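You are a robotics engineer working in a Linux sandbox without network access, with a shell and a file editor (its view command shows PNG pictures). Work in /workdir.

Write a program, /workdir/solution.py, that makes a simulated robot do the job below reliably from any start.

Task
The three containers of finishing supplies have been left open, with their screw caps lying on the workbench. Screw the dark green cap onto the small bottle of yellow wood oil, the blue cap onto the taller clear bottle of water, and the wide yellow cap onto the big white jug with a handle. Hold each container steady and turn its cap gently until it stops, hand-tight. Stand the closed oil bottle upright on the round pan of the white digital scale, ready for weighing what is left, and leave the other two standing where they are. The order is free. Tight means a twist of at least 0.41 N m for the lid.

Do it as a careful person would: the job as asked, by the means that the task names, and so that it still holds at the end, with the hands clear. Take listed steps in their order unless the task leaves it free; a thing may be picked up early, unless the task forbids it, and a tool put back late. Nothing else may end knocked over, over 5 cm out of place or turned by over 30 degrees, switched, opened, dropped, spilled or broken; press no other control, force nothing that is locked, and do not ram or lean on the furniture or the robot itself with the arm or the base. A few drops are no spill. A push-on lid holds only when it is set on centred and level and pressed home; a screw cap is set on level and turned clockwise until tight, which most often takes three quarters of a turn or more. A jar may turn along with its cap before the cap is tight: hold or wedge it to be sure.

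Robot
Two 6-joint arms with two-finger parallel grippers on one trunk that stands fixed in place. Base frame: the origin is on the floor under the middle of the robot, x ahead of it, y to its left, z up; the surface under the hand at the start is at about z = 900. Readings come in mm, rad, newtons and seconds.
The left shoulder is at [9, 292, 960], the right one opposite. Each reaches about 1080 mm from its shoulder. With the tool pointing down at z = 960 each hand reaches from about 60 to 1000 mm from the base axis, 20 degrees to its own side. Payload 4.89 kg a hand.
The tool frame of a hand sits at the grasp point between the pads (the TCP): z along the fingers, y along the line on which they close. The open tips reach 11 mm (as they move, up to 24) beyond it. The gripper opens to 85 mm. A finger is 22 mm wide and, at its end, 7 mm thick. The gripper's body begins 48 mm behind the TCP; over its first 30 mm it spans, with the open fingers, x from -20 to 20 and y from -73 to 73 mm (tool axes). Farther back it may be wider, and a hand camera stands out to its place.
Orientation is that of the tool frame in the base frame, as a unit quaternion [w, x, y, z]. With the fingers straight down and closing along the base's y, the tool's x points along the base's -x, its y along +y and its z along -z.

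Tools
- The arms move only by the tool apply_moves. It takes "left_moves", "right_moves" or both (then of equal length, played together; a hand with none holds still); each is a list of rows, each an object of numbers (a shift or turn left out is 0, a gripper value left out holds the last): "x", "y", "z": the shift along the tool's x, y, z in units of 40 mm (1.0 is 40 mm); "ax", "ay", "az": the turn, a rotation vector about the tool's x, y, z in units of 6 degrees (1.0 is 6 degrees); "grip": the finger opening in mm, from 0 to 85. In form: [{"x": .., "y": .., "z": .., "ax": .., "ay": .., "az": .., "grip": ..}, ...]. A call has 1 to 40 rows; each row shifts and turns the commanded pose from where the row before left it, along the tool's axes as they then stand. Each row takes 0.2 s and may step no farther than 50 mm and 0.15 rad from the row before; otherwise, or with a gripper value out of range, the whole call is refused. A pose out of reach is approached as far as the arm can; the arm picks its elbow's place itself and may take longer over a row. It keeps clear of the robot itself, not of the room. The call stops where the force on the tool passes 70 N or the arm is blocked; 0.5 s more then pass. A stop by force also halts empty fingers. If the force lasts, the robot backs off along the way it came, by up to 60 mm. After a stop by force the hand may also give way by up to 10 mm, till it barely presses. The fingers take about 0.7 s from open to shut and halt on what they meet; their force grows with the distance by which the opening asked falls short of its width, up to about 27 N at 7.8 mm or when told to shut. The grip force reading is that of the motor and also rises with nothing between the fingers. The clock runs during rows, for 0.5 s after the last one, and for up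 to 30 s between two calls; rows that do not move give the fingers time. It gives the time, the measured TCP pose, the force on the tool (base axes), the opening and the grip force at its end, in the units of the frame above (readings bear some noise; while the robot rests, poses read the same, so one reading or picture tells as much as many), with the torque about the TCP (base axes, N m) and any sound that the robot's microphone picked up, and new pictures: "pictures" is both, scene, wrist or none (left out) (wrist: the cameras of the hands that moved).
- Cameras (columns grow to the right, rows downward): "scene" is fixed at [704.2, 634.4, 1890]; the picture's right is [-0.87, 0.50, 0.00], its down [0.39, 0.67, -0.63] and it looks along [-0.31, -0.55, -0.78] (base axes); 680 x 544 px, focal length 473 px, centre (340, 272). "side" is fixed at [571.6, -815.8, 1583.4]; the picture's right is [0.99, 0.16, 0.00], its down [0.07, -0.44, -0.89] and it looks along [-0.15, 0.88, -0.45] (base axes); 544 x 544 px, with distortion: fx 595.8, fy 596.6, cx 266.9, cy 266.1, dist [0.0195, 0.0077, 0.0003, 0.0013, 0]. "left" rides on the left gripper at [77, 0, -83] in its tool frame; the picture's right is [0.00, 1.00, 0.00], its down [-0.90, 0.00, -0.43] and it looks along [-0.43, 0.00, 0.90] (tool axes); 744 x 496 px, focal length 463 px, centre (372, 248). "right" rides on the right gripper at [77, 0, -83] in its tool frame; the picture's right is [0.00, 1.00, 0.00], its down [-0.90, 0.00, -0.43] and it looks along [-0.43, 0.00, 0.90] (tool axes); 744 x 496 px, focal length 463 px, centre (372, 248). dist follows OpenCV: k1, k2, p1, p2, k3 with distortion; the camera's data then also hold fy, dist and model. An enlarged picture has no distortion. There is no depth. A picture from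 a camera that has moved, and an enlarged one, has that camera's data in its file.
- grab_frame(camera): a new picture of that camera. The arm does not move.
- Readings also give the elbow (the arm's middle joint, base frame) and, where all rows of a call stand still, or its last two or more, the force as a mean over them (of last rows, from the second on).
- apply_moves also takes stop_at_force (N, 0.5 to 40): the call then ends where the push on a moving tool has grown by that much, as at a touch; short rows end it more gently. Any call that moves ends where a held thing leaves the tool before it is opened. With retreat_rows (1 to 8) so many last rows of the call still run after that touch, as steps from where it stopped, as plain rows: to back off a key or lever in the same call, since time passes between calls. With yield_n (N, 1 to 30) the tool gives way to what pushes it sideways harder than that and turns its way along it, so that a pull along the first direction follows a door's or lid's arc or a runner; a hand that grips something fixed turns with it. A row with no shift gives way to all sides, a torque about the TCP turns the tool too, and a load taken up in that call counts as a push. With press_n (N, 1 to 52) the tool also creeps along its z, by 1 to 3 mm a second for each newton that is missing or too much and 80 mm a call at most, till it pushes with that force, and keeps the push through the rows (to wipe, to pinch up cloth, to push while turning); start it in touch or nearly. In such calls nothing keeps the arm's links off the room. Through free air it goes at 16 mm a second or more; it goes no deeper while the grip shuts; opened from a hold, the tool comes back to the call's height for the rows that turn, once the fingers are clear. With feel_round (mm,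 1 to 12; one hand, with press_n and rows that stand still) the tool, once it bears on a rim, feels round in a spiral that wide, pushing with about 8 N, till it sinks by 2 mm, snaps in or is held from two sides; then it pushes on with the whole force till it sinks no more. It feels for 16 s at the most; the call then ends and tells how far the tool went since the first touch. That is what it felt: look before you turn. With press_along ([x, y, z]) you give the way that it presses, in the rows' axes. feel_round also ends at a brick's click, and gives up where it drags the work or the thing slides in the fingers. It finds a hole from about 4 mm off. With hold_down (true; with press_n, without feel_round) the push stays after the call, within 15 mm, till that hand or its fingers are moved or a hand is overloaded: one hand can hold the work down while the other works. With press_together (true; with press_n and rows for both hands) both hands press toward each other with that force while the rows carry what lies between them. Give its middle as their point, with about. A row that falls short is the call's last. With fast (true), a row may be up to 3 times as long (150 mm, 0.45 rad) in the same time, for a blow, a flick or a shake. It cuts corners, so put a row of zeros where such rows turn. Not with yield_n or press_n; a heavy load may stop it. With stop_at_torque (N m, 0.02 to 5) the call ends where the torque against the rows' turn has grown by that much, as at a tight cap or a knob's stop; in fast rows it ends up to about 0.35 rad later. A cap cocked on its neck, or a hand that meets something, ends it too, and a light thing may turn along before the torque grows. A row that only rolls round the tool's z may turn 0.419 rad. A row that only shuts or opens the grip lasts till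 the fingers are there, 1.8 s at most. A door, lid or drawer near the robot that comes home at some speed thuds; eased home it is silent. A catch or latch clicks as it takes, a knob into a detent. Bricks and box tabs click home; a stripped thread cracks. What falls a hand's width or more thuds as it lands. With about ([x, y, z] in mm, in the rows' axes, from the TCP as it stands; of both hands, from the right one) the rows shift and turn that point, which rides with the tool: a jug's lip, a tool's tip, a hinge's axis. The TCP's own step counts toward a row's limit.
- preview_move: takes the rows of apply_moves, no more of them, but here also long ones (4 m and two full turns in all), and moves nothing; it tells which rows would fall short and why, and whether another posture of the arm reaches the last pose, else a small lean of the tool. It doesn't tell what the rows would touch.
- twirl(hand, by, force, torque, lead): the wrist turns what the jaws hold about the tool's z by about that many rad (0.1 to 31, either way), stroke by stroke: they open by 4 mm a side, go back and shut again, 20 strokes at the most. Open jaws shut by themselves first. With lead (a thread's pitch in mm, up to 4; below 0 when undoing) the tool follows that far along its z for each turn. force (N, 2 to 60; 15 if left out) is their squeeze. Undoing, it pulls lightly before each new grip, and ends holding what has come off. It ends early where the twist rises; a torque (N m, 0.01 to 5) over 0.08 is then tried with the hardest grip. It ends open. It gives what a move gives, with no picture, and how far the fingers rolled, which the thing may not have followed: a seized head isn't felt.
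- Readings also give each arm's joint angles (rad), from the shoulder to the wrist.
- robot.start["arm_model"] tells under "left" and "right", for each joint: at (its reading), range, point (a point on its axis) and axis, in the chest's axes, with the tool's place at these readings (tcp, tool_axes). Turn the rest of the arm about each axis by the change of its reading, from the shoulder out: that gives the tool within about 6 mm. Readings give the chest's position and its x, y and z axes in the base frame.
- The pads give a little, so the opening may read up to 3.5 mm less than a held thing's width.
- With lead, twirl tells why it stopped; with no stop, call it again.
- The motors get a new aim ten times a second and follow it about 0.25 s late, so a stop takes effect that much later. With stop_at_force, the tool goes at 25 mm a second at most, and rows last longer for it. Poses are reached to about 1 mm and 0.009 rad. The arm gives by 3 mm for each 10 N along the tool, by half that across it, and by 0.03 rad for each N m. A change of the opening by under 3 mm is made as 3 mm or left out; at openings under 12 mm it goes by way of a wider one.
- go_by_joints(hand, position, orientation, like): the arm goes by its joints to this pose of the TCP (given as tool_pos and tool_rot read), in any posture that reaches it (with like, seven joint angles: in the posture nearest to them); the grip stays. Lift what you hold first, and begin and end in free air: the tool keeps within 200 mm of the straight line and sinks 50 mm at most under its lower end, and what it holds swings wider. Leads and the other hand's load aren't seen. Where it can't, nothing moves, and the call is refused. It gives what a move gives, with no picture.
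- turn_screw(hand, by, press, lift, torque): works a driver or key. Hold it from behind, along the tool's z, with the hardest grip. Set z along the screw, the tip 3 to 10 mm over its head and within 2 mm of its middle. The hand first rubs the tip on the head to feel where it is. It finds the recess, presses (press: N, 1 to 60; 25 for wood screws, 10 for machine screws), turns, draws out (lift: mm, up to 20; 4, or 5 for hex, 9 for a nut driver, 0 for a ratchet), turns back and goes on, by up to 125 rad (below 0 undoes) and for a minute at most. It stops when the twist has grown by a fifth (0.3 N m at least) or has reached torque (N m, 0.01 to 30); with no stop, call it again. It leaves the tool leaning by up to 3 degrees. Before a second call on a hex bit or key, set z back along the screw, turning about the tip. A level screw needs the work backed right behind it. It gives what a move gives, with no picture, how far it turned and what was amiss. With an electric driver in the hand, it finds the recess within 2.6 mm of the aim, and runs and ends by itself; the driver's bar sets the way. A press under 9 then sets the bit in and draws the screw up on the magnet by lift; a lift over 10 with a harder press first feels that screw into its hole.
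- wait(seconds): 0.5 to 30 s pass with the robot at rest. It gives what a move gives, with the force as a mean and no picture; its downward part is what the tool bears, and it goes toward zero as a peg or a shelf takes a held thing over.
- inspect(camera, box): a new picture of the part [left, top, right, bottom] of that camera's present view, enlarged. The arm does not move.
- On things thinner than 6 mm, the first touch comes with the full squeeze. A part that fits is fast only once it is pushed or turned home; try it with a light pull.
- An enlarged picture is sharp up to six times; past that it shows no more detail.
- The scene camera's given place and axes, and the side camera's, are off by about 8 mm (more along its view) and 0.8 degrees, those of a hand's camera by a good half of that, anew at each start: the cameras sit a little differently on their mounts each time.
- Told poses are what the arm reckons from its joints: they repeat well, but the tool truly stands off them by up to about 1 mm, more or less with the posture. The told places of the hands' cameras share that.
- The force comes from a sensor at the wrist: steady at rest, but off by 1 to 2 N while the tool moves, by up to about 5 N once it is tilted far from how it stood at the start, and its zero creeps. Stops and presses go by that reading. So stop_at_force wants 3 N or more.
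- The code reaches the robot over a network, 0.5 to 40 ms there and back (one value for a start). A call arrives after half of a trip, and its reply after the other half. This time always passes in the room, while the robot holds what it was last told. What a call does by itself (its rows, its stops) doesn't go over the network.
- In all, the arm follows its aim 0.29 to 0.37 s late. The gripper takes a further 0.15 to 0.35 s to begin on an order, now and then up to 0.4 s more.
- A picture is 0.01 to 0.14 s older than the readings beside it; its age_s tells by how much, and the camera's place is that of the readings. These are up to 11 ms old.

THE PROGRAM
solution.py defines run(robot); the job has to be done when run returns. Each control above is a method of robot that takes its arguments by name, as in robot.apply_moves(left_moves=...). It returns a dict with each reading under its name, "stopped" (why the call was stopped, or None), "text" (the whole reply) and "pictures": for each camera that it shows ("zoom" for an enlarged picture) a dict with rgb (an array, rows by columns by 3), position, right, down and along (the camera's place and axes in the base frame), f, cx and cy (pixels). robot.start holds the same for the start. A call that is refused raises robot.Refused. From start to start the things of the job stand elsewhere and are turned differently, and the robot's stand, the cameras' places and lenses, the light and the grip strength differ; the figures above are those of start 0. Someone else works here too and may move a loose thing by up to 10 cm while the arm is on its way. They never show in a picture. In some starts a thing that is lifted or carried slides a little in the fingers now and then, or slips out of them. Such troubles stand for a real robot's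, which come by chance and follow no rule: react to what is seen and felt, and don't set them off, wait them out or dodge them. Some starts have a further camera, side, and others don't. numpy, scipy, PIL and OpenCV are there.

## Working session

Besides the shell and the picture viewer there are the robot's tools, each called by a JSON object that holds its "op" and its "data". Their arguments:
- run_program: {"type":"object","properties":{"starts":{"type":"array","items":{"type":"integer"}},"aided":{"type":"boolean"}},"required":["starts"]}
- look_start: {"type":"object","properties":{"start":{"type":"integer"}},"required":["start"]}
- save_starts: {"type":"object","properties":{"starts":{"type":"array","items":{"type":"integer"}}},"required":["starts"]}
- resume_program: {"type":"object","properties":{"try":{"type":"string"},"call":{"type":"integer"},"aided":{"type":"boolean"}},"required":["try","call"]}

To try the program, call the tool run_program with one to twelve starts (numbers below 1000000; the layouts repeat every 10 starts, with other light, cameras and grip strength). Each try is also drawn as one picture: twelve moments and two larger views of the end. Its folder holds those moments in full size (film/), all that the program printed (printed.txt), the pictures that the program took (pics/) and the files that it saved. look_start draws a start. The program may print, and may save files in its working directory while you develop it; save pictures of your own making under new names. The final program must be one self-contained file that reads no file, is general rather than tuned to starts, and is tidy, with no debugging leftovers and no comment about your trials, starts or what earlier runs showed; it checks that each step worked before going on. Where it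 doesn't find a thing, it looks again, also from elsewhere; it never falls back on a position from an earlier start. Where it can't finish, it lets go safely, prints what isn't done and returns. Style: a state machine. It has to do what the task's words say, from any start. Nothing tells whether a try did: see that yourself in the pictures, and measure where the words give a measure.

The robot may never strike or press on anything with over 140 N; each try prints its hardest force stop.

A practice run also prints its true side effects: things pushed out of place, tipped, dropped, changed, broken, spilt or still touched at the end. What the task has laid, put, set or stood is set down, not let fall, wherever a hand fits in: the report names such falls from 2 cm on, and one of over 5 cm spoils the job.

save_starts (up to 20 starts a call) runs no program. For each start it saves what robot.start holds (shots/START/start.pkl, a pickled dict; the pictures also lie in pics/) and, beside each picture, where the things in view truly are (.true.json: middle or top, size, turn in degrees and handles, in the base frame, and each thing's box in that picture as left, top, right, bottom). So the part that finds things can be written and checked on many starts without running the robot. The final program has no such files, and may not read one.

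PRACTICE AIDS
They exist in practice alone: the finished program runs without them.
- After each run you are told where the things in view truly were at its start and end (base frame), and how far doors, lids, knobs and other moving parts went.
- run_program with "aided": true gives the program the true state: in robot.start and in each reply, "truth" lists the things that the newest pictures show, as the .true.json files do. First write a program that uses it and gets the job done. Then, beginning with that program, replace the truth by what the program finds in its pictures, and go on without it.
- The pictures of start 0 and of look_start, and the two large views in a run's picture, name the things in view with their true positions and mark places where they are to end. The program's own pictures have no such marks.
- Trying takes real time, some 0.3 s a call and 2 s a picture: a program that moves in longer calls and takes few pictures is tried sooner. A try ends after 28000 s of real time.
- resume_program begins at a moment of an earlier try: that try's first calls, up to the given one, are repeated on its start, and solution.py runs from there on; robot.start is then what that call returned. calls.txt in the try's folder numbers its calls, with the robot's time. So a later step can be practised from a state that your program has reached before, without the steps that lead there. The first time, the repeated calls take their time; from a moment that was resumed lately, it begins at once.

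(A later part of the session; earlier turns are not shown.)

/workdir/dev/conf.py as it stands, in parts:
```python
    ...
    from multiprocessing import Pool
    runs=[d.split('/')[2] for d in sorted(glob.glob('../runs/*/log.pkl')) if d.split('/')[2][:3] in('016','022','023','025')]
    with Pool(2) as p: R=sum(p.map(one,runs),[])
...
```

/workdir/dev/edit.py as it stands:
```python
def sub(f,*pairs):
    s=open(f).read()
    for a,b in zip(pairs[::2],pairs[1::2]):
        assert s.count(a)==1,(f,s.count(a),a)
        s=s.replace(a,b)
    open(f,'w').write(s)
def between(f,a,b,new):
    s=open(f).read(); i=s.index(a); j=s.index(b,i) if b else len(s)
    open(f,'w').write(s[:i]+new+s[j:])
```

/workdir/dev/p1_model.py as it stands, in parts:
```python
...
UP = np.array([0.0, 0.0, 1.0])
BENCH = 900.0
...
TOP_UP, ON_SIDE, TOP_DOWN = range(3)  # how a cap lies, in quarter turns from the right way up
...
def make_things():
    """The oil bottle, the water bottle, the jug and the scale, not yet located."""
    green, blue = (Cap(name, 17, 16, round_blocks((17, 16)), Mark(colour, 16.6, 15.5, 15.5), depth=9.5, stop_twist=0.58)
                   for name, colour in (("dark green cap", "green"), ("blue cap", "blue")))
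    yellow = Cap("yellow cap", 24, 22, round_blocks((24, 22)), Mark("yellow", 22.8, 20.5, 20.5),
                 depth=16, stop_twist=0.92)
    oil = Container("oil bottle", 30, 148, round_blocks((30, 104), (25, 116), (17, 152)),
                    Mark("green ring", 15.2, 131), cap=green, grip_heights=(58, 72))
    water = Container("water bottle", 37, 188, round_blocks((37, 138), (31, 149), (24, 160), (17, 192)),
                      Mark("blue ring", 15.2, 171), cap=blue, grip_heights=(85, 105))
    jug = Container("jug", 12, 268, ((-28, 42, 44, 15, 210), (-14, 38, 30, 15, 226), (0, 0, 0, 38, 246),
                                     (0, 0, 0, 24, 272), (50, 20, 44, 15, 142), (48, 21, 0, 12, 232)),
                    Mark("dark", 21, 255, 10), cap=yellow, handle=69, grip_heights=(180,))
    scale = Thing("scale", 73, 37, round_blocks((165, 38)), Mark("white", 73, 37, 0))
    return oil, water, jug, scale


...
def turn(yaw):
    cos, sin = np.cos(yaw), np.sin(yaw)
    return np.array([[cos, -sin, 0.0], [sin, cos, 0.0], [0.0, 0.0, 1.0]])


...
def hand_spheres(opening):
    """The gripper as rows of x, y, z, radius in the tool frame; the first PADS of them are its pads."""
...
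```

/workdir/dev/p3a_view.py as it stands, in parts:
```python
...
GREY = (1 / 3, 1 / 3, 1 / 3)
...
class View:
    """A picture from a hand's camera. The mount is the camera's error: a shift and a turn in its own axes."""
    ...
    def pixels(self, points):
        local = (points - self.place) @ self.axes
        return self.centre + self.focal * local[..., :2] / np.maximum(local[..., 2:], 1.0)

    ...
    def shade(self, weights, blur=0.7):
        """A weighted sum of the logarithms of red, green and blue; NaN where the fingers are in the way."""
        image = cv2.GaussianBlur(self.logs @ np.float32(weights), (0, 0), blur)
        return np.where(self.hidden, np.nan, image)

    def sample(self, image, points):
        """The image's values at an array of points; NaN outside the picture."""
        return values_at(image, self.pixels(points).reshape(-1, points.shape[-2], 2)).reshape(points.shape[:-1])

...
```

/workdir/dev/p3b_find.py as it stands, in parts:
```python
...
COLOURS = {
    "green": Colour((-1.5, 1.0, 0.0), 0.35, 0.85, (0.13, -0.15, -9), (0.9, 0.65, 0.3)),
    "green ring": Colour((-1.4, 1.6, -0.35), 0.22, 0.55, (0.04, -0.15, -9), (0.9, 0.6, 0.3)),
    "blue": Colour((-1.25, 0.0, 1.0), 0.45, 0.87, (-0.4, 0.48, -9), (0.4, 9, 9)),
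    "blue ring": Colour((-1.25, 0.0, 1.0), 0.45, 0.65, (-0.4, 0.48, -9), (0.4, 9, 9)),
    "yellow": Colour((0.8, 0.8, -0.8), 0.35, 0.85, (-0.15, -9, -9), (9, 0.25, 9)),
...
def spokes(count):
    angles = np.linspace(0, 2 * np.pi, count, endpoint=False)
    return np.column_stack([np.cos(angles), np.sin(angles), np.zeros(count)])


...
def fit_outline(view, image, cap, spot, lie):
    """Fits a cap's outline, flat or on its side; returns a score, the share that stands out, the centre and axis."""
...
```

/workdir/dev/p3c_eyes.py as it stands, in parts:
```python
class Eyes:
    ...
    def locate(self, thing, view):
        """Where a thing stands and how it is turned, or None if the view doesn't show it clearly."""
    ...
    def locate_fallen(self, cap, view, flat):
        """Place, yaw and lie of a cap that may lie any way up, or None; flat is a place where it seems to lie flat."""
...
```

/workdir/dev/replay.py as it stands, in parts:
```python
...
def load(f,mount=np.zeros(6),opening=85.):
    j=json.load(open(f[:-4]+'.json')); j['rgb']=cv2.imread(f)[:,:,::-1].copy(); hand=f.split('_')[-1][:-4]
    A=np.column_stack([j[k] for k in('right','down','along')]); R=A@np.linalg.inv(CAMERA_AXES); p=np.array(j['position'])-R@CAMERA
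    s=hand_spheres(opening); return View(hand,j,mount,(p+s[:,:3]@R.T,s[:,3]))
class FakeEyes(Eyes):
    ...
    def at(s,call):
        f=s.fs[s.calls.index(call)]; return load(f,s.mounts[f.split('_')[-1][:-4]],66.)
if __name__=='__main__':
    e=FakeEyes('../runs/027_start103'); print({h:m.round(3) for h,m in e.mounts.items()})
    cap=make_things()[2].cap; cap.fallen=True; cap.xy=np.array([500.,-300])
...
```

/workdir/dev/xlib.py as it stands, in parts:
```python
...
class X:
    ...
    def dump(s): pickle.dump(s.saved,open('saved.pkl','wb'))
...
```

```bash
cd /workdir/dev; export OMP_NUM_THREADS=1 OPENBLAS_NUM_THREADS=1; cat > sides.py <<'E'
from replay import *
import replay
names={'dark green cap':0,'blue cap':1,'yellow cap':2}
rows=[]
def measure(v,cap,xy,yaw):
    centre=np.array([*xy,BENCH+cap.radius]); axis=turn(yaw)@[1,0,0]
    sight=v.place-centre; near=axis*np.copysign(1,axis@sight)
    ring=spokes(48)@Rotation.align_vectors(near,UP)[0].as_matrix().T
    rim,inside=v.sample(v.shade(GREY),centre+cap.height/2*near+(cap.radius-np.array([1.3,5.0]))[:,None,None]*ring)
    return v.focal*(near@sight)/(sight@sight),np.nanmedian(rim-inside),v.pixels(centre),v.focal/np.linalg.norm(sight)
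def add(tag,v,rgb,cap,xy,yaw):
    s,c,(u,w),k=measure(v,cap,xy,yaw)
    if s<0.3 or v.place[2]>1300: return
    r=int(1.7*cap.radius*k); crop=cv2.getRectSubPix(rgb[:,:,::-1].copy(),(2*r,2*r),(float(u),float(w))); crop=cv2.resize(crop,(140,140),interpolation=cv2.INTER_CUBIC)
    if 'green' in cap.name: crop=np.clip(crop*1.8,0,255).astype(np.uint8)
    cv2.putText(crop,f'{len(rows)} {s:.2f} {c:.2f}',(2,12),0,.42,(0,0,255),1); rows.append((tag,v,cap,xy,yaw,crop))
for f in sorted(glob.glob('../runs/*/log.pkl')):
    try: log=pickle.load(open(f,'rb'))
    except Exception: continue
    for i,e in enumerate(log):
        for n,r in (e.get('found') or {}).items():
            if n in names and r is not None and len(r)>2 and r[2]==1 and 'mount' in e:
                rgb=cv2.imdecode(e['png'],1)[:,:,::-1]; s=hand_spheres(e['width']); p,R=e['pose']
                v=View(e['hand'],dict(e,rgb=rgb),e['mount'],(p+s[:,:3]@R.T,s[:,3]))
                add(f[8:-8]+f':{i}',v,rgb,make_things()[names[n]].cap,r[0],r[1])
e=FakeEyes('../runs/027_start103'); cap=make_things()[2].cap; cap.fallen=True
for c in (394,478,486,562,570,643,771):
    v=e.at(c); f=e.locate(cap,v); r=e.locate_fallen(cap,v,f and f[0]); add(f'103:{c}',v,(np.exp(v.logs)-8).round().astype(np.uint8),cap,r[0],r[1])
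print(len(rows)); pickle.dump([(t,vars(v),vars(c)['name'],xy,yaw) for t,v,c,xy,yaw,_ in rows],open('tmp/sides.pkl','wb'))
ims=[r[-1] for r in rows]
while len(ims)%9: ims.append(0*ims[0])
cv2.imwrite('tmp/m.png',np.vstack([np.hstack(ims[k:k+9]) for k in range(0,len(ims),9)]))
E
python sides.py 2>&1 | grep -v Warn | tail -5; cat drop.py
```

```text
63

# ---- development only: let each cap fall once
_steady = Job.steady_container
def _steady_drop(self):
    done = self.__dict__.setdefault('_dropped', set())
    if self.cap_held and self.container.name not in done:
        done.add(self.container.name)
        rng = np.random.default_rng(int(self.hands.reading['clock'] * 1000)); hand = self.pick.hand
        for _ in range(500):
            pos = np.array([*self.planner.places(20)[rng.integers(len(self.planner.places(20)))], BENCH + rng.uniform(90, 200)])
            pose = pos, aimed(rng.uniform(-3.1, 3.1), np.radians(rng.uniform(-15, 35)), rng.random() < 0.5)
            if self.planner.along(hand, [pose, raised(pose, 100)], **self.hands.context(hand)) > 30 and \
               self.planner.gaps(np.array([[*pos[:2], BENCH + 10]]), 0, self.planner.blocks(self.things))[0] > 50:
                break
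        self.hands.travel(hand, pose); self.hands.grip(hand, 70); self.hands.play(hand, [{}] * 5)
        print('dropped', self.container.cap.name, 'from', pose[0].round())
        raise Setback('test drop')
    return _steady(self)
_steady_drop.__name__ = 'steady_container'
Job.steady_container = _steady_drop
MAX_SETBACKS = 12
```

View /workdir/dev/tmp/m.png

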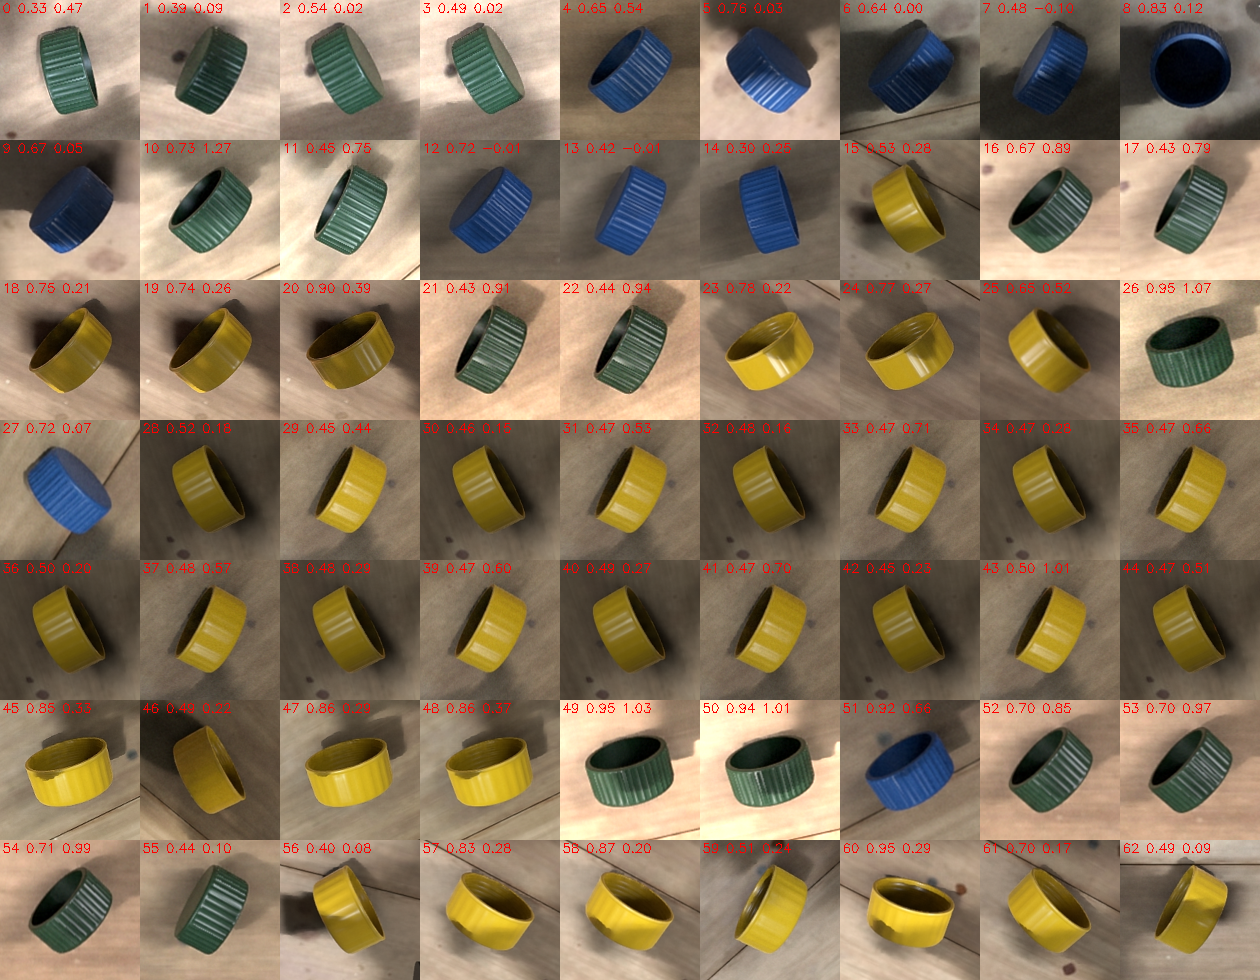

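```bash
cd /workdir/dev; export OMP_NUM_THREADS=1 OPENBLAS_NUM_THREADS=1; cat > flats.py <<'E'
from replay import *
names={'dark green cap':0,'blue cap':1,'yellow cap':2}
rows=[]
def add(tag,v,rgb,cap,xy,lie,fallen):
    sc,sh,centre,axis=fit_outline(v,v.shade(COLOURS[cap.top.colour].weights),cap,np.array([*xy,BENCH+cap.height]),TOP_UP)
    sc2=fit_outline(v,v.shade(COLOURS[cap.top.colour].weights),cap,np.array([*xy,BENCH+cap.height]),ON_SIDE)[0]
    ring=spokes(48); rim,inside=v.sample(v.shade(GREY),centre+cap.height/2*UP+(cap.radius-np.array([1.3,5.0]))[:,None,None]*ring)
    c=np.nanmedian(rim-inside); (u,w),k=v.pixels(centre),v.focal/np.linalg.norm(v.place-centre)
    r=int(1.7*cap.radius*k); crop=cv2.getRectSubPix(rgb[:,:,::-1].copy(),(2*r,2*r),(float(u),float(w))); crop=cv2.resize(crop,(100,100),interpolation=cv2.INTER_CUBIC)
    if 'green' in cap.name: crop=np.clip(crop*1.8,0,255).astype(np.uint8)
    cv2.putText(crop,f'{c:.2f} {sc-sc2:.2f}',(2,12),0,.42,(0,0,255),1); rows.append((cap.name,c,tag,lie,fallen,crop,sc-sc2))
for f in sorted(glob.glob('../runs/*/log.pkl')):
    try: log=pickle.load(open(f,'rb'))
    except Exception: continue
    for i,e in enumerate(log):
        if e['position'][2]>1250: continue
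        for n,r in (e.get('found') or {}).items():
            if n in names and r is not None and len(r)>2 and r[2]!=1 and 'mount' in e:
                rgb=cv2.imdecode(e['png'],1)[:,:,::-1]; s=hand_spheres(e['width']); p,R=e['pose']
                v=View(e['hand'],dict(e,rgb=rgb),e['mount'],(p+s[:,:3]@R.T,s[:,3]))
                add(f[8:-8]+f':{i}',v,rgb,make_things()[names[n]].cap,r[0],r[2],e['lies'][names[n]][1])
ims=[]
for n in names:
    R=sorted([r for r in rows if r[0]==n],key=lambda r:r[1]); up=[r for r in R if r[3]==0]; dn=[r for r in R if r[3]==2]
    print(n,'up',len(up),np.round([r[1] for r in up[-8:]],2),'down',len(dn),np.round([r[1] for r in dn[:8]],2),'flat-side least',np.round(sorted(r[6] for r in R)[:6],2))
    pick=[r[5] for r in up[-7:]+dn[:5]]; pick+=[0*pick[0]]*(12-len(pick)); ims.append(np.hstack(pick))
    pick=[r[5] for r in sorted(R,key=lambda r:r[6])[:12]]; ims.append(np.hstack(pick))
cv2.imwrite('tmp/m.png',np.vstack(ims))
E
timeout 560 python flats.py 2>&1 | grep -v Warn | tail -8; python - <<'E'
import pickle
print([r[0] for r in pickle.load(open('/workdir/dev/tmp/sides.pkl','rb'))][8:9],[r[0] for r in pickle.load(open('/workdir/dev/tmp/sides.pkl','rb'))][28:45:16])
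E
```

```text
dark green cap up 214 [0.21 0.22 0.3  0.83 1.13 1.27 1.36 1.38] down 14 [0.83 0.9  0.97 1.01 1.04 1.06 1.12 1.17] flat-side least [-0.42 -0.39 -0.33 -0.3  -0.29 -0.28]
blue cap up 200 [0.75 0.9  0.92 1.02 1.15 1.19 1.24 1.56] down 13 [0.8  0.8  0.81 0.9  0.97 0.98 1.01 1.05] flat-side least [-0.49 -0.46 -0.45 -0.45 -0.45 -0.45]
yellow cap up 169 [0.25 0.26 0.28 0.29 0.33 0.35 0.36 0.93] down 17 [0.66 0.67 0.78 0.82 0.9  0.91 0.91 0.91] flat-side least [-0.02  0.02  0.05  0.06  0.06  0.07]
['017_start52:99'] ['022_start59:72', '022_start59:88']
```

View /workdir/dev/tmp/m.png

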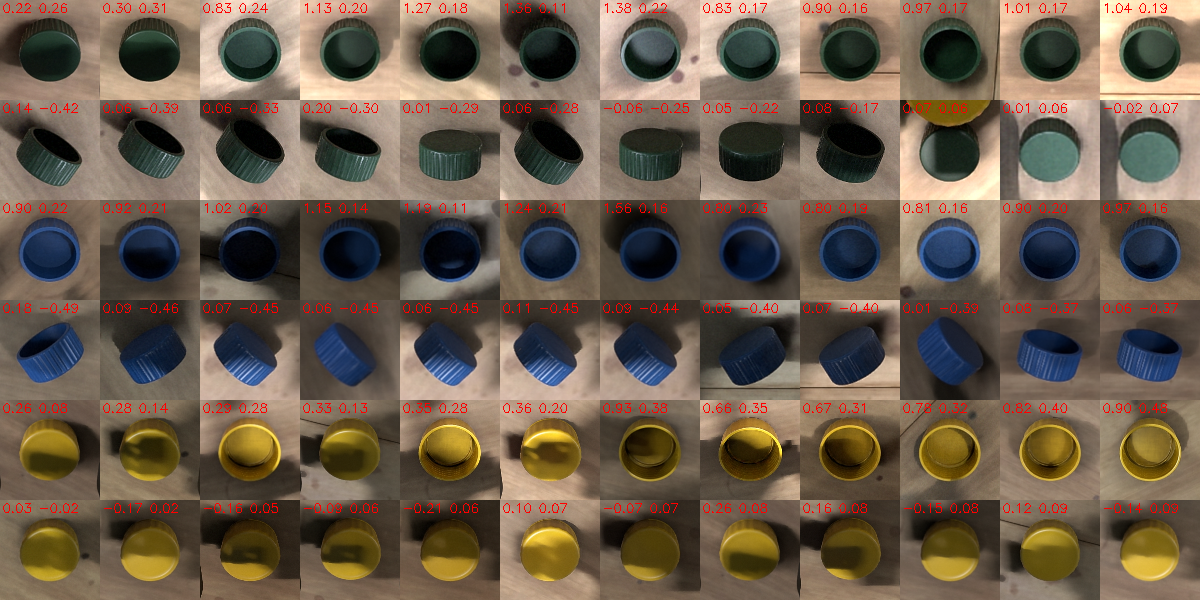

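```bash
cd /workdir/dev; export OMP_NUM_THREADS=1 OPENBLAS_NUM_THREADS=1; cat > polar.py <<'E'
from replay import *
names={'dark green cap':0,'blue cap':1,'yellow cap':2}
rows=[]; OFF=np.arange(-9,2.01,.25)
def add(tag,v,rgb,cap,xy):
    im=v.shade(COLOURS[cap.top.colour].weights); sp=np.array([*xy,BENCH+cap.height])
    (sc,sh,centre,axis),lie=max(((fit_outline(v,im,cap,sp,l),l) for l in (0,1)),key=lambda t:t[0][0])
    sight=v.place-centre; near=axis*np.copysign(1,axis@sight); ring=spokes(48)@Rotation.align_vectors(near,UP)[0].as_matrix().T
    P=v.sample(v.shade(GREY),centre+cap.height/2*near+(cap.radius+OFF)[:,None,None]*ring)
    (u,w),k=v.pixels(centre),v.focal/np.linalg.norm(v.place-centre)
    r=int(1.7*cap.radius*k); crop=cv2.getRectSubPix(rgb[:,:,::-1].copy(),(2*r,2*r),(float(u),float(w))); crop=cv2.resize(crop,(100,100),interpolation=cv2.INTER_CUBIC)
    if 'green' in cap.name: crop=np.clip(crop*1.8,0,255).astype(np.uint8)
    rows.append(dict(tag=tag,name=cap.name,lie=lie,P=P,crop=crop,res=v.focal*(near@sight)/(sight@sight)))
for f in sorted(glob.glob('../runs/*/log.pkl')):
    try: log=pickle.load(open(f,'rb'))
    except Exception: continue
    for i,e in enumerate(log):
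        if e['position'][2]>1250: continue
        for n,r in (e.get('found') or {}).items():
            if n in names and r is not None and len(r)>2 and 'mount' in e:
                rgb=cv2.imdecode(e['png'],1)[:,:,::-1]; s=hand_spheres(e['width']); p,R=e['pose']
                add(f[8:-8]+f':{i}',View(e['hand'],dict(e,rgb=rgb),e['mount'],(p+s[:,:3]@R.T,s[:,3])),rgb,make_things()[names[n]].cap,r[0])
e=FakeEyes('../runs/027_start103'); cap=make_things()[2].cap; cap.fallen=True
for c in (348,356,394,402,440,478,486,524,562,570,605,643,681,689,723,731,771,817,938,940):
    v=e.at(c); f=e.locate(cap,v); r=e.locate_fallen(cap,v,f and f[0]); add(f'103:{c}',v,(np.exp(v.logs)-8).round().astype(np.uint8),cap,r[0])
pickle.dump(rows,open('tmp/polar.pkl','wb'))
E
timeout 560 python polar.py 2>&1 | grep -v Warn | tail -3; cat > polar2.py <<'E'
import pickle,numpy as np,cv2,warnings; warnings.simplefilter('ignore')
rows=pickle.load(open('tmp/polar.pkl','rb')); OFF=np.arange(-9,2.01,.25); ix=lambda o:int(round((o+9)/.25))
def old(P): return np.nanmedian(P[ix(-1.3)]-P[ix(-5)])
for n in ('dark green cap','blue cap','yellow cap'):
    R=[r for r in rows if r['name']==n and r['lie']==0]
    for lab,S in (('down',[r for r in R if old(r['P'])>.45]),('up',[r for r in R if old(r['P'])<.2])):
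        M=np.median([np.nanmedian(r['P']-r['P'][ix(-1.25)],axis=1) for r in S],axis=0); print(n[:6],lab,len(S),np.round(M[::2],2).tolist())
print(OFF[::2].tolist())
E
python polar2.py
```

```text
dark g down 19 [-0.5600000023841858, -0.6299999952316284, -0.75, -0.9100000262260437, -0.949999988079071, -1.100000023841858, -1.149999976158142, -1.149999976158142, -1.159999966621399, -1.2200000286102295, -1.2100000381469727, -1.2200000286102295, -1.0499999523162842, -0.5199999809265137, -0.10999999940395355, -0.009999999776482582, 0.019999999552965164, 0.09000000357627869, 0.27000001072883606, 0.33000001311302185, 0.3499999940395355, 0.3499999940395355, 0.36000001430511475]
dark g up 197 [-0.03999999910593033, -0.03999999910593033, -0.03999999910593033, -0.03999999910593033, -0.03999999910593033, -0.029999999329447746, -0.03999999910593033, -0.03999999910593033, -0.03999999910593033, -0.03999999910593033, -0.03999999910593033, -0.03999999910593033, -0.03999999910593033, -0.03999999910593033, -0.03999999910593033, -0.019999999552965164, 0.03999999910593033, 0.14000000059604645, 0.3799999952316284, 0.4300000071525574, 0.44999998807907104, 0.47999998927116394, 0.5]
blue c down 22 [-0.8999999761581421, -0.9200000166893005, -0.949999988079071, -0.9800000190734863, -0.9900000095367432, -1.0800000429153442, -1.090000033378601, -1.100000023841858, -1.0399999618530273, -1.0199999809265137, -1.0399999618530273, -1.0199999809265137, -0.8600000143051147, -0.4399999976158142, -0.12999999523162842, -0.019999999552965164, 0.009999999776482582, 0.03999999910593033, -0.0, -0.029999999329447746, -0.03999999910593033, -0.019999999552965164, 0.0]
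blue c up 151 [-0.09000000357627869, -0.09000000357627869, -0.09000000357627869, -0.07999999821186066, -0.07000000029802322, -0.07000000029802322, -0.07000000029802322, -0.07000000029802322, -0.07000000029802322, -0.07000000029802322, -0.07000000029802322, -0.07000000029802322, -0.05999999865889549, -0.05999999865889549, -0.05000000074505806, -0.029999999329447746, 0.029999999329447746, 0.03999999910593033, 0.07000000029802322, 0.10000000149011612, 0.10000000149011612, 0.10999999940395355, 0.10999999940395355]
yellow down 28 [-0.800000011920929, -0.8199999928474426, -0.8600000143051147, -0.9100000262260437, -0.9300000071525574, -0.9399999976158142, -0.9300000071525574, -0.9300000071525574, -0.9200000166893005, -0.8999999761581421, -0.9100000262260437, -0.8299999833106995, -0.5899999737739563, -0.3100000023841858, -0.10999999940395355, -0.019999999552965164, 0.019999999552965164, 0.019999999552965164, -0.029999999329447746, -0.05000000074505806, -0.10000000149011612, -0.12999999523162842, -0.11999999731779099]
yellow up 161 [0.019999999552965164, 0.029999999329447746, 0.029999999329447746, 0.029999999329447746, 0.03999999910593033, 0.05999999865889549, 0.07999999821186066, 0.09000000357627869, 0.09000000357627869, 0.10000000149011612, 0.12999999523162842, 0.14000000059604645, 0.11999999731779099, 0.12999999523162842, 0.11999999731779099, 0.05000000074505806, -0.05000000074505806, -0.09000000357627869, -0.09000000357627869, -0.07999999821186066, -0.09000000357627869, -0.10000000149011612, -0.10000000149011612]
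[-9.0, -8.5, -8.0, -7.5, -7.0, -6.5, -6.0, -5.5, -5.0, -4.5, -4.0, -3.5, -3.0, -2.5, -2.0, -1.5, -1.0, -0.5, 0.0, 0.5, 1.0, 1.5, 2.0]
```

```bash
cd /workdir/dev; cat > polar2.py <<'E'
import pickle,numpy as np,cv2,warnings,itertools; warnings.simplefilter('ignore')
rows=pickle.load(open('tmp/polar.pkl','rb')); OFF=np.arange(-9,2.01,.25); ix=lambda o:int(round((o+9)/.25))
def m(P,a,b,q): return float(np.nanpercentile(P[ix(a)]-P[ix(b)],q))
def step(P,q,w=7):
    D=P[ix(-2.25):ix(-.75)+1]-P[ix(-2.25)-w:ix(-.75)+1-w]; return float(np.nanpercentile(D.max(axis=0),q))
ims=[]
for lie in (0,1):
  for n in ('dark green cap','blue cap','yellow cap'):
    R=sorted([r for r in rows if r['name']==n and r['lie']==lie and r['res']>.35],key=lambda r:m(r['P'],-1.5,-3.5,30))
    v=np.array([m(r['P'],-1.5,-3.5,30) for r in R]); k=max(0,int(np.searchsorted(v,.1 if lie==0 else .03))-6); pick=[]
    for r,x in list(zip(R,v))[k:k+12]:
        c=r['crop'].copy(); cv2.putText(c,f"{x:.2f} {m(r['P'],-1.25,-5,50):.2f}",(2,12),0,.42,(0,0,255),1); pick.append(c)
    pick+=[0*pick[0]]*(12-len(pick)); ims.append(np.hstack(pick))
cv2.imwrite('tmp/m.png',np.vstack(ims))
E
python polar2.py
```

```text
(no output)
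```

View /workdir/dev/tmp/m.png

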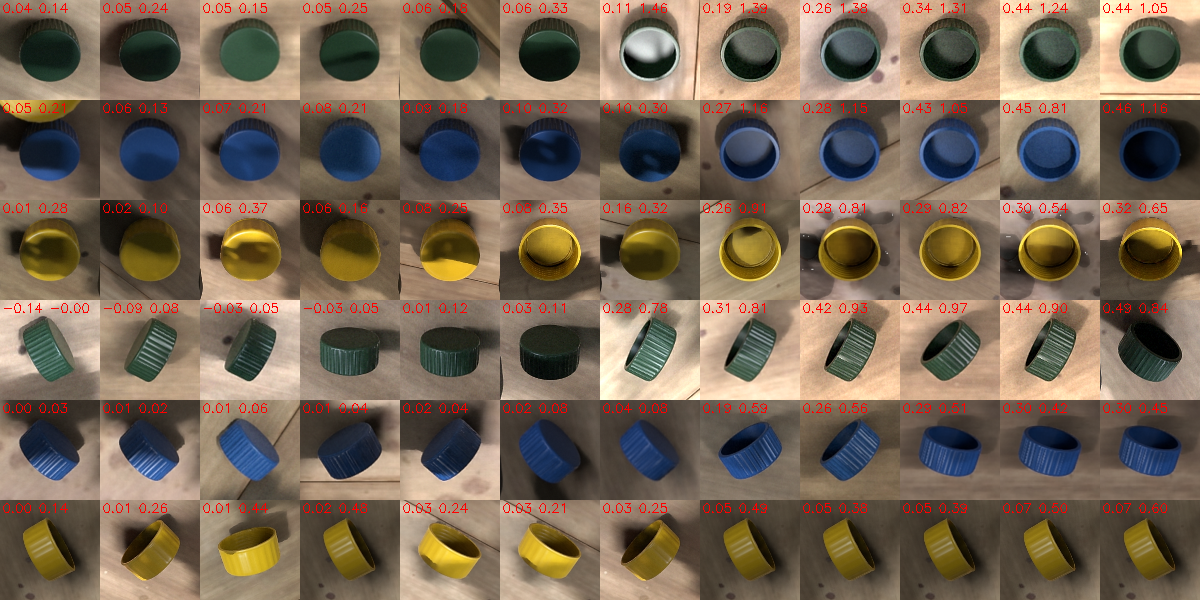

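```bash
cd /workdir/dev; export OMP_NUM_THREADS=1 OPENBLAS_NUM_THREADS=1; python - <<'E'
from edit import *
sub('polar.py',"    (u,w),k=","""    B=Rotation.align_vectors(near,UP)[0].as_matrix(); g=np.arange(-32,32.01,.25); G=np.stack([*np.meshgrid(g,g),np.zeros((len(g),)*2)],-1)@B.T
    F=v.sample(v.shade(GREY),centre+cap.height/2*near+G).astype(np.float16)
    (u,w),k=""","P=P,","P=P,F=F,r=cap.radius,")
E
timeout 560 python polar.py 2>&1 | grep -v Warn | tail -3; cat > polar3.py <<'E'
import pickle,numpy as np,cv2,warnings,itertools,sys; warnings.simplefilter('ignore')
rows=pickle.load(open('tmp/polar.pkl','rb'))
an=np.linspace(0,2*np.pi,48,endpoint=False); ring=np.c_[np.cos(an),np.sin(an)]
def ringscore(r,a=1.5,b=3.7,k=.2,span=2,n=9):
    F=r['F'].astype(np.float32); s=np.linspace(-span,span,n); S=np.array(list(itertools.product(s,s)))
    f=lambda o:cv2.remap(F,((S[:,None]+(r['r']-o)*ring+32)*4).astype(np.float32),None,cv2.INTER_LINEAR)
    return float(np.nan_to_num(np.tanh((f(a)-f(b))/k)).mean(axis=1).max())
def show(fn,cut):
  ims=[]
  for lie in (0,1):
    for n in ('dark green cap','blue cap','yellow cap'):
      R=sorted([(fn(r),i,r) for i,r in enumerate(rows) if r['name']==n and r['lie']==lie and r['res']>.35]); v=np.array([x[0] for x in R]); k=max(0,int(np.searchsorted(v,cut))-6); pick=[]
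      for x,i,r in R[k:k+12]:
        c=r['crop'].copy(); cv2.putText(c,f"{x:.2f} #{i}",(2,12),0,.42,(0,0,255),1); pick.append(c)
      pick+=[0*pick[0]]*(12-len(pick)); ims.append(np.hstack(pick))
  cv2.imwrite('tmp/m.png',np.vstack(ims))
if __name__=='__main__': show(ringscore,.7)
E
python polar3.py
```

```text
(no output)
```

View /workdir/dev/tmp/m.png

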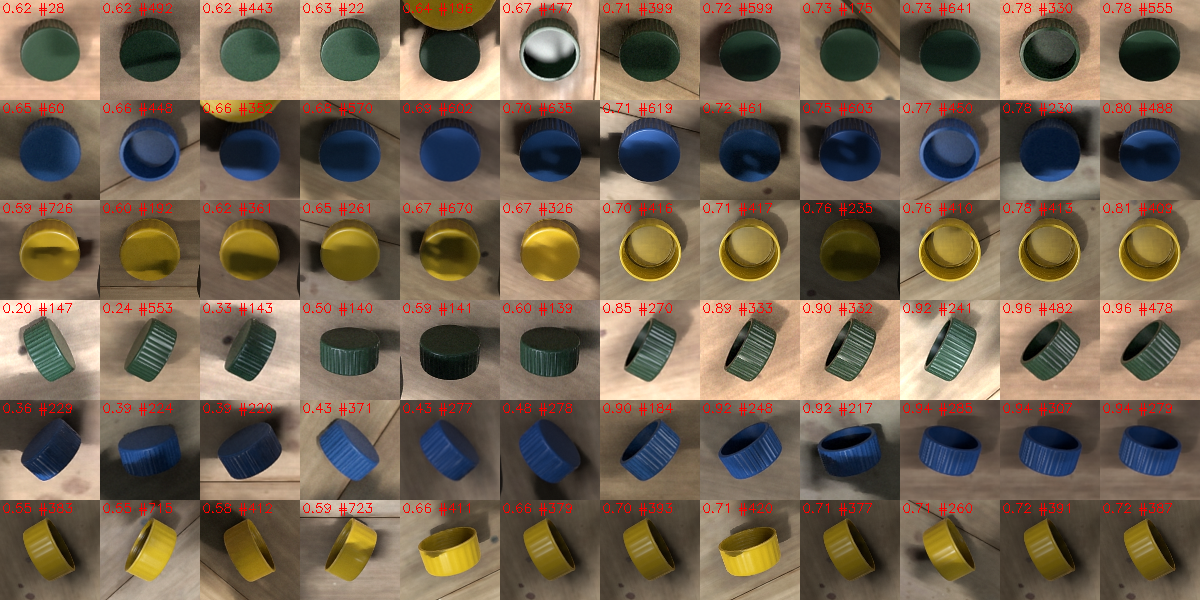

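```bash
cd /workdir/dev; export OMP_NUM_THREADS=1 OPENBLAS_NUM_THREADS=1; cat > polar4.py <<'E'
from polar3 import *
ix=lambda o:int(round((o+9)/.25))
def step(r,hi=-1.25,lo=-4,w=1.5,q=50):
    P=r['P']; w=int(w*4); D=P[ix(lo):ix(hi)+1]-P[ix(lo)-w:ix(hi)+1-w]; return float(np.nanpercentile(D.max(axis=0),q))
def old(r): return float(np.nanmedian(r['P'][ix(-1.25)]-r['P'][ix(-5)]))
if __name__=='__main__':
    show(step,.25)
    flat=[(i,r) for i,r in enumerate(rows) if r['lie']==0]
    lab={i:old(r)>.45 or i in(416,417,410,413,409,414,415) for i,r in flat}
    for hi,lo,w,q in itertools.product((-1.25,-1.75),(-3,-4.5),(1,1.5,2.5),(35,50,65)):
        up=sorted((step(r,hi,lo,w,q),i) for i,r in flat if not lab[i]); dn=sorted((step(r,hi,lo,w,q),i) for i,r in flat if lab[i])
        if dn[0][0]/up[-1][0]>1.3: print(hi,lo,w,q,'up',[(round(a,2),i) for a,i in up[-2:]],'down',[(round(a,2),i) for a,i in dn[:2]],round(dn[0][0]/up[-1][0],2))
E
python polar4.py
```

```text
-1.25 -3 1 50 up [(0.3, 327), (0.37, 319)] down [(0.5, 275), (0.53, 717)] 1.37
-1.25 -3 1 65 up [(0.37, 262), (0.44, 319)] down [(0.58, 320), (0.63, 275)] 1.33
-1.25 -3 1.5 50 up [(0.39, 327), (0.4, 319)] down [(0.61, 717), (0.62, 320)] 1.53
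-1.25 -3 2.5 65 up [(0.57, 327), (0.57, 670)] down [(0.76, 320), (0.86, 183)] 1.32
-1.25 -4.5 1 50 up [(0.32, 327), (0.37, 319)] down [(0.5, 275), (0.53, 276)] 1.37
-1.25 -4.5 1 65 up [(0.37, 670), (0.44, 319)] down [(0.58, 320), (0.63, 275)] 1.34
-1.25 -4.5 1.5 50 up [(0.4, 319), (0.4, 327)] down [(0.61, 717), (0.62, 320)] 1.53
-1.25 -4.5 2.5 65 up [(0.57, 327), (0.58, 670)] down [(0.76, 320), (0.86, 183)] 1.31
-1.75 -3 1 50 up [(0.27, 327), (0.31, 319)] down [(0.48, 720), (0.48, 711)] 1.55
-1.75 -3 1 65 up [(0.37, 262), (0.39, 319)] down [(0.56, 320), (0.63, 259)] 1.45
-1.75 -3 1.5 50 up [(0.35, 319), (0.36, 327)] down [(0.52, 717), (0.55, 320)] 1.43
-1.75 -3 1.5 65 up [(0.46, 262), (0.46, 319)] down [(0.61, 320), (0.75, 275)] 1.32
-1.75 -3 2.5 50 up [(0.41, 327), (0.42, 262)] down [(0.55, 717), (0.56, 720)] 1.32
-1.75 -4.5 1 50 up [(0.29, 327), (0.31, 319)] down [(0.49, 275), (0.49, 276)] 1.55
-1.75 -4.5 1 65 up [(0.37, 262), (0.39, 319)] down [(0.56, 320), (0.63, 275)] 1.45
-1.75 -4.5 1.5 50 up [(0.36, 319), (0.36, 327)] down [(0.55, 320), (0.56, 717)] 1.52
-1.75 -4.5 1.5 65 up [(0.46, 262), (0.47, 319)] down [(0.61, 320), (0.75, 275)] 1.32
-1.75 -4.5 2.5 50 up [(0.42, 262), (0.42, 327)] down [(0.56, 720), (0.59, 717)] 1.33
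```

View /workdir/dev/tmp/m.png

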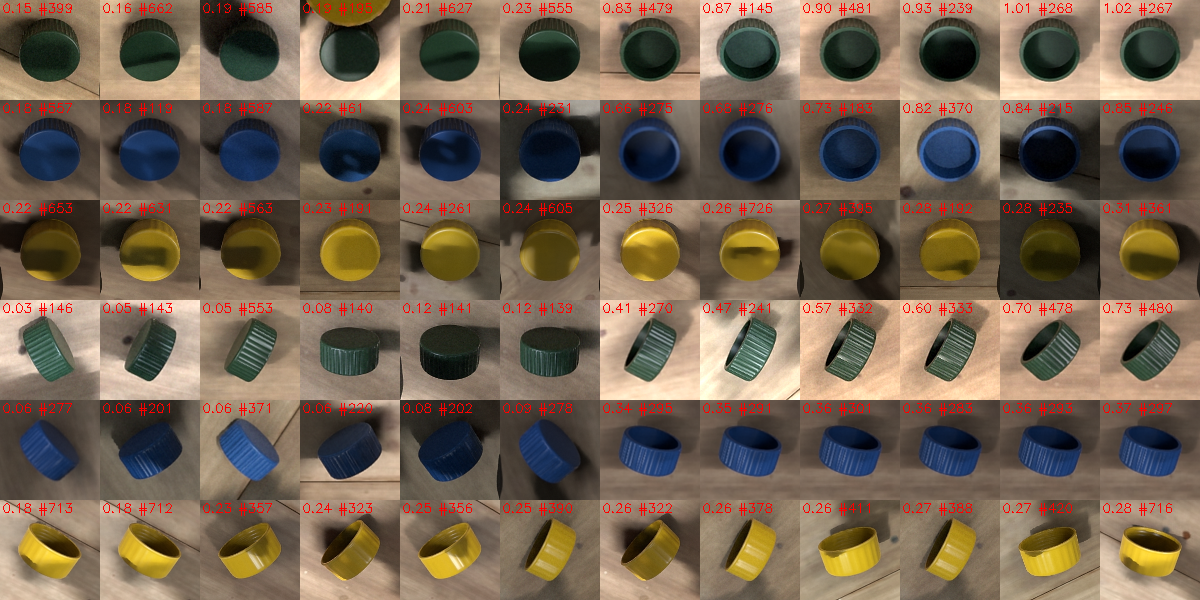

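```bash
cd /workdir/dev; export OMP_NUM_THREADS=1 OPENBLAS_NUM_THREADS=1; python - <<'E'
from polar4 import *
R=sorted((step(r),i) for i,r in enumerate(rows) if r['lie']==0 and 'yellow' in r['name']); R=[x for x in R if .26<x[0]<.66]
ims=[]
for x,i in R:
    c=cv2.resize(rows[i]['crop'],(150,150)); cv2.putText(c,f"{x:.2f} #{i}",(2,12),0,.42,(0,0,255),1)
    F=np.exp(rows[i]['F'].astype(np.float32)); F=cv2.cvtColor(cv2.resize(np.clip(np.nan_to_num(F)*1.5,0,255).astype(np.uint8),(150,150)),cv2.COLOR_GRAY2BGR); cv2.circle(F,(75,75),int(24*150/64.25),(0,0,255),1)
    ims.append(np.vstack([c,F]))
while len(ims)%8: ims.append(0*ims[0])
cv2.imwrite('tmp/m.png',np.vstack([np.hstack(ims[k:k+8]) for k in range(0,len(ims),8)]))
E
```

```text
(no output)
```

View /workdir/dev/tmp/m.png

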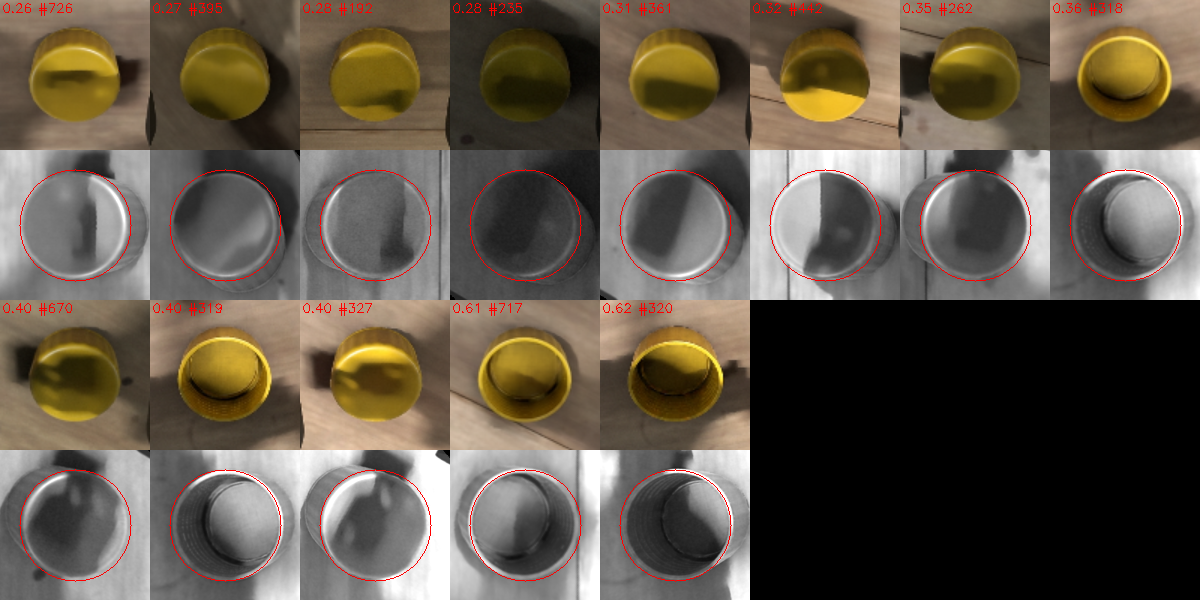

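```bash
cd /workdir/dev; export OMP_NUM_THREADS=1 OPENBLAS_NUM_THREADS=1; python - <<'E'
from edit import *
sub('polar.py',"    (u,w),k=","""    far=ring[ring@sight<-.3*np.linalg.norm(np.cross(near,sight))]
    Q=v.sample(v.shade(GREY),centre-(cap.height/2-2)*near+(cap.radius+OFF)[:,None,None]*far) if len(far) else None
    (u,w),k=""","P=P,","P=P,Q=Q,slant=np.linalg.norm(np.cross(near,sight))/(near@sight),")
E
timeout 560 python polar.py 2>&1 | grep -v Warn | tail -3; python - <<'E'
from polar4 import *
flat=[(i,r) for i,r in enumerate(rows) if r['lie']==0]
lab={i:old(r)>.45 or i in(318,319) for i,r in flat}
print('slant',np.percentile([r['slant'] for i,r in flat],[0,5,50,95,100]).round(2))
def floor(r,lo,hi,w,q=50):
    Q=r['Q']; w=int(w*4); D=np.abs(Q[ix(lo)+w:ix(hi)+1]-Q[ix(lo):ix(hi)+1-w]); return float(np.nanpercentile(D.max(axis=0),q))
for n in ('green','blue','yellow'):
  S=[(i,r) for i,r in flat if n in r['name']]
  for name,fn in [(f'floor{a}',lambda r,a=a:floor(r,*a)) for a in ((-7,-1,1,50),(-7,-1,1,25))]+[('step',step),('sum',lambda r:step(r)+floor(r,-7,-1,1,25)),('old+',lambda r:old(r)+floor(r,-7,-1,1,25))]:
    up=sorted((fn(r),i) for i,r in S if not lab[i]); dn=sorted((fn(r),i) for i,r in S if lab[i])
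    print(n,name,'up',[(round(a,2),i) for a,i in up[-2:]],'down',[(round(a,2),i) for a,i in dn[:2]])
E
```

```text
slant [0.21 0.41 0.47 0.64 0.85]
green floor(-7, -1, 1, 50) up [(0.34, 498), (0.34, 528)] down [(0.1, 476), (0.13, 426)]
green floor(-7, -1, 1, 25) up [(0.19, 329), (0.28, 498)] down [(0.08, 476), (0.11, 426)]
green step up [(0.21, 627), (0.23, 555)] down [(0.83, 479), (0.87, 145)]
green sum up [(0.31, 627), (0.39, 498)] down [(0.97, 479), (1.04, 481)]
green old+ up [(0.36, 498), (0.4, 555)] down [(1.04, 479), (1.05, 476)]
blue floor(-7, -1, 1, 50) up [(0.22, 530), (0.25, 634)] down [(0.08, 276), (0.12, 179)]
blue floor(-7, -1, 1, 25) up [(0.17, 61), (0.17, 530)] down [(0.06, 276), (0.08, 179)]
blue step up [(0.24, 603), (0.24, 231)] down [(0.66, 275), (0.68, 276)]
blue sum up [(0.36, 603), (0.38, 61)] down [(0.74, 275), (0.75, 276)]
blue old+ up [(0.44, 603), (0.47, 61)] down [(0.83, 275), (0.86, 276)]
yellow floor(-7, -1, 1, 50) up [(0.2, 27), (0.25, 467)] down [(0.41, 376), (0.43, 407)]
yellow floor(-7, -1, 1, 25) up [(0.12, 590), (0.13, 69)] down [(0.28, 376), (0.33, 717)]
yellow step up [(0.4, 670), (0.4, 327)] down [(0.36, 318), (0.4, 319)]
yellow sum up [(0.48, 670), (0.49, 327)] down [(0.9, 318), (0.94, 717)]
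yellow old+ up [(0.37, 262), (0.46, 327)] down [(0.82, 318), (1.0, 717)]
```

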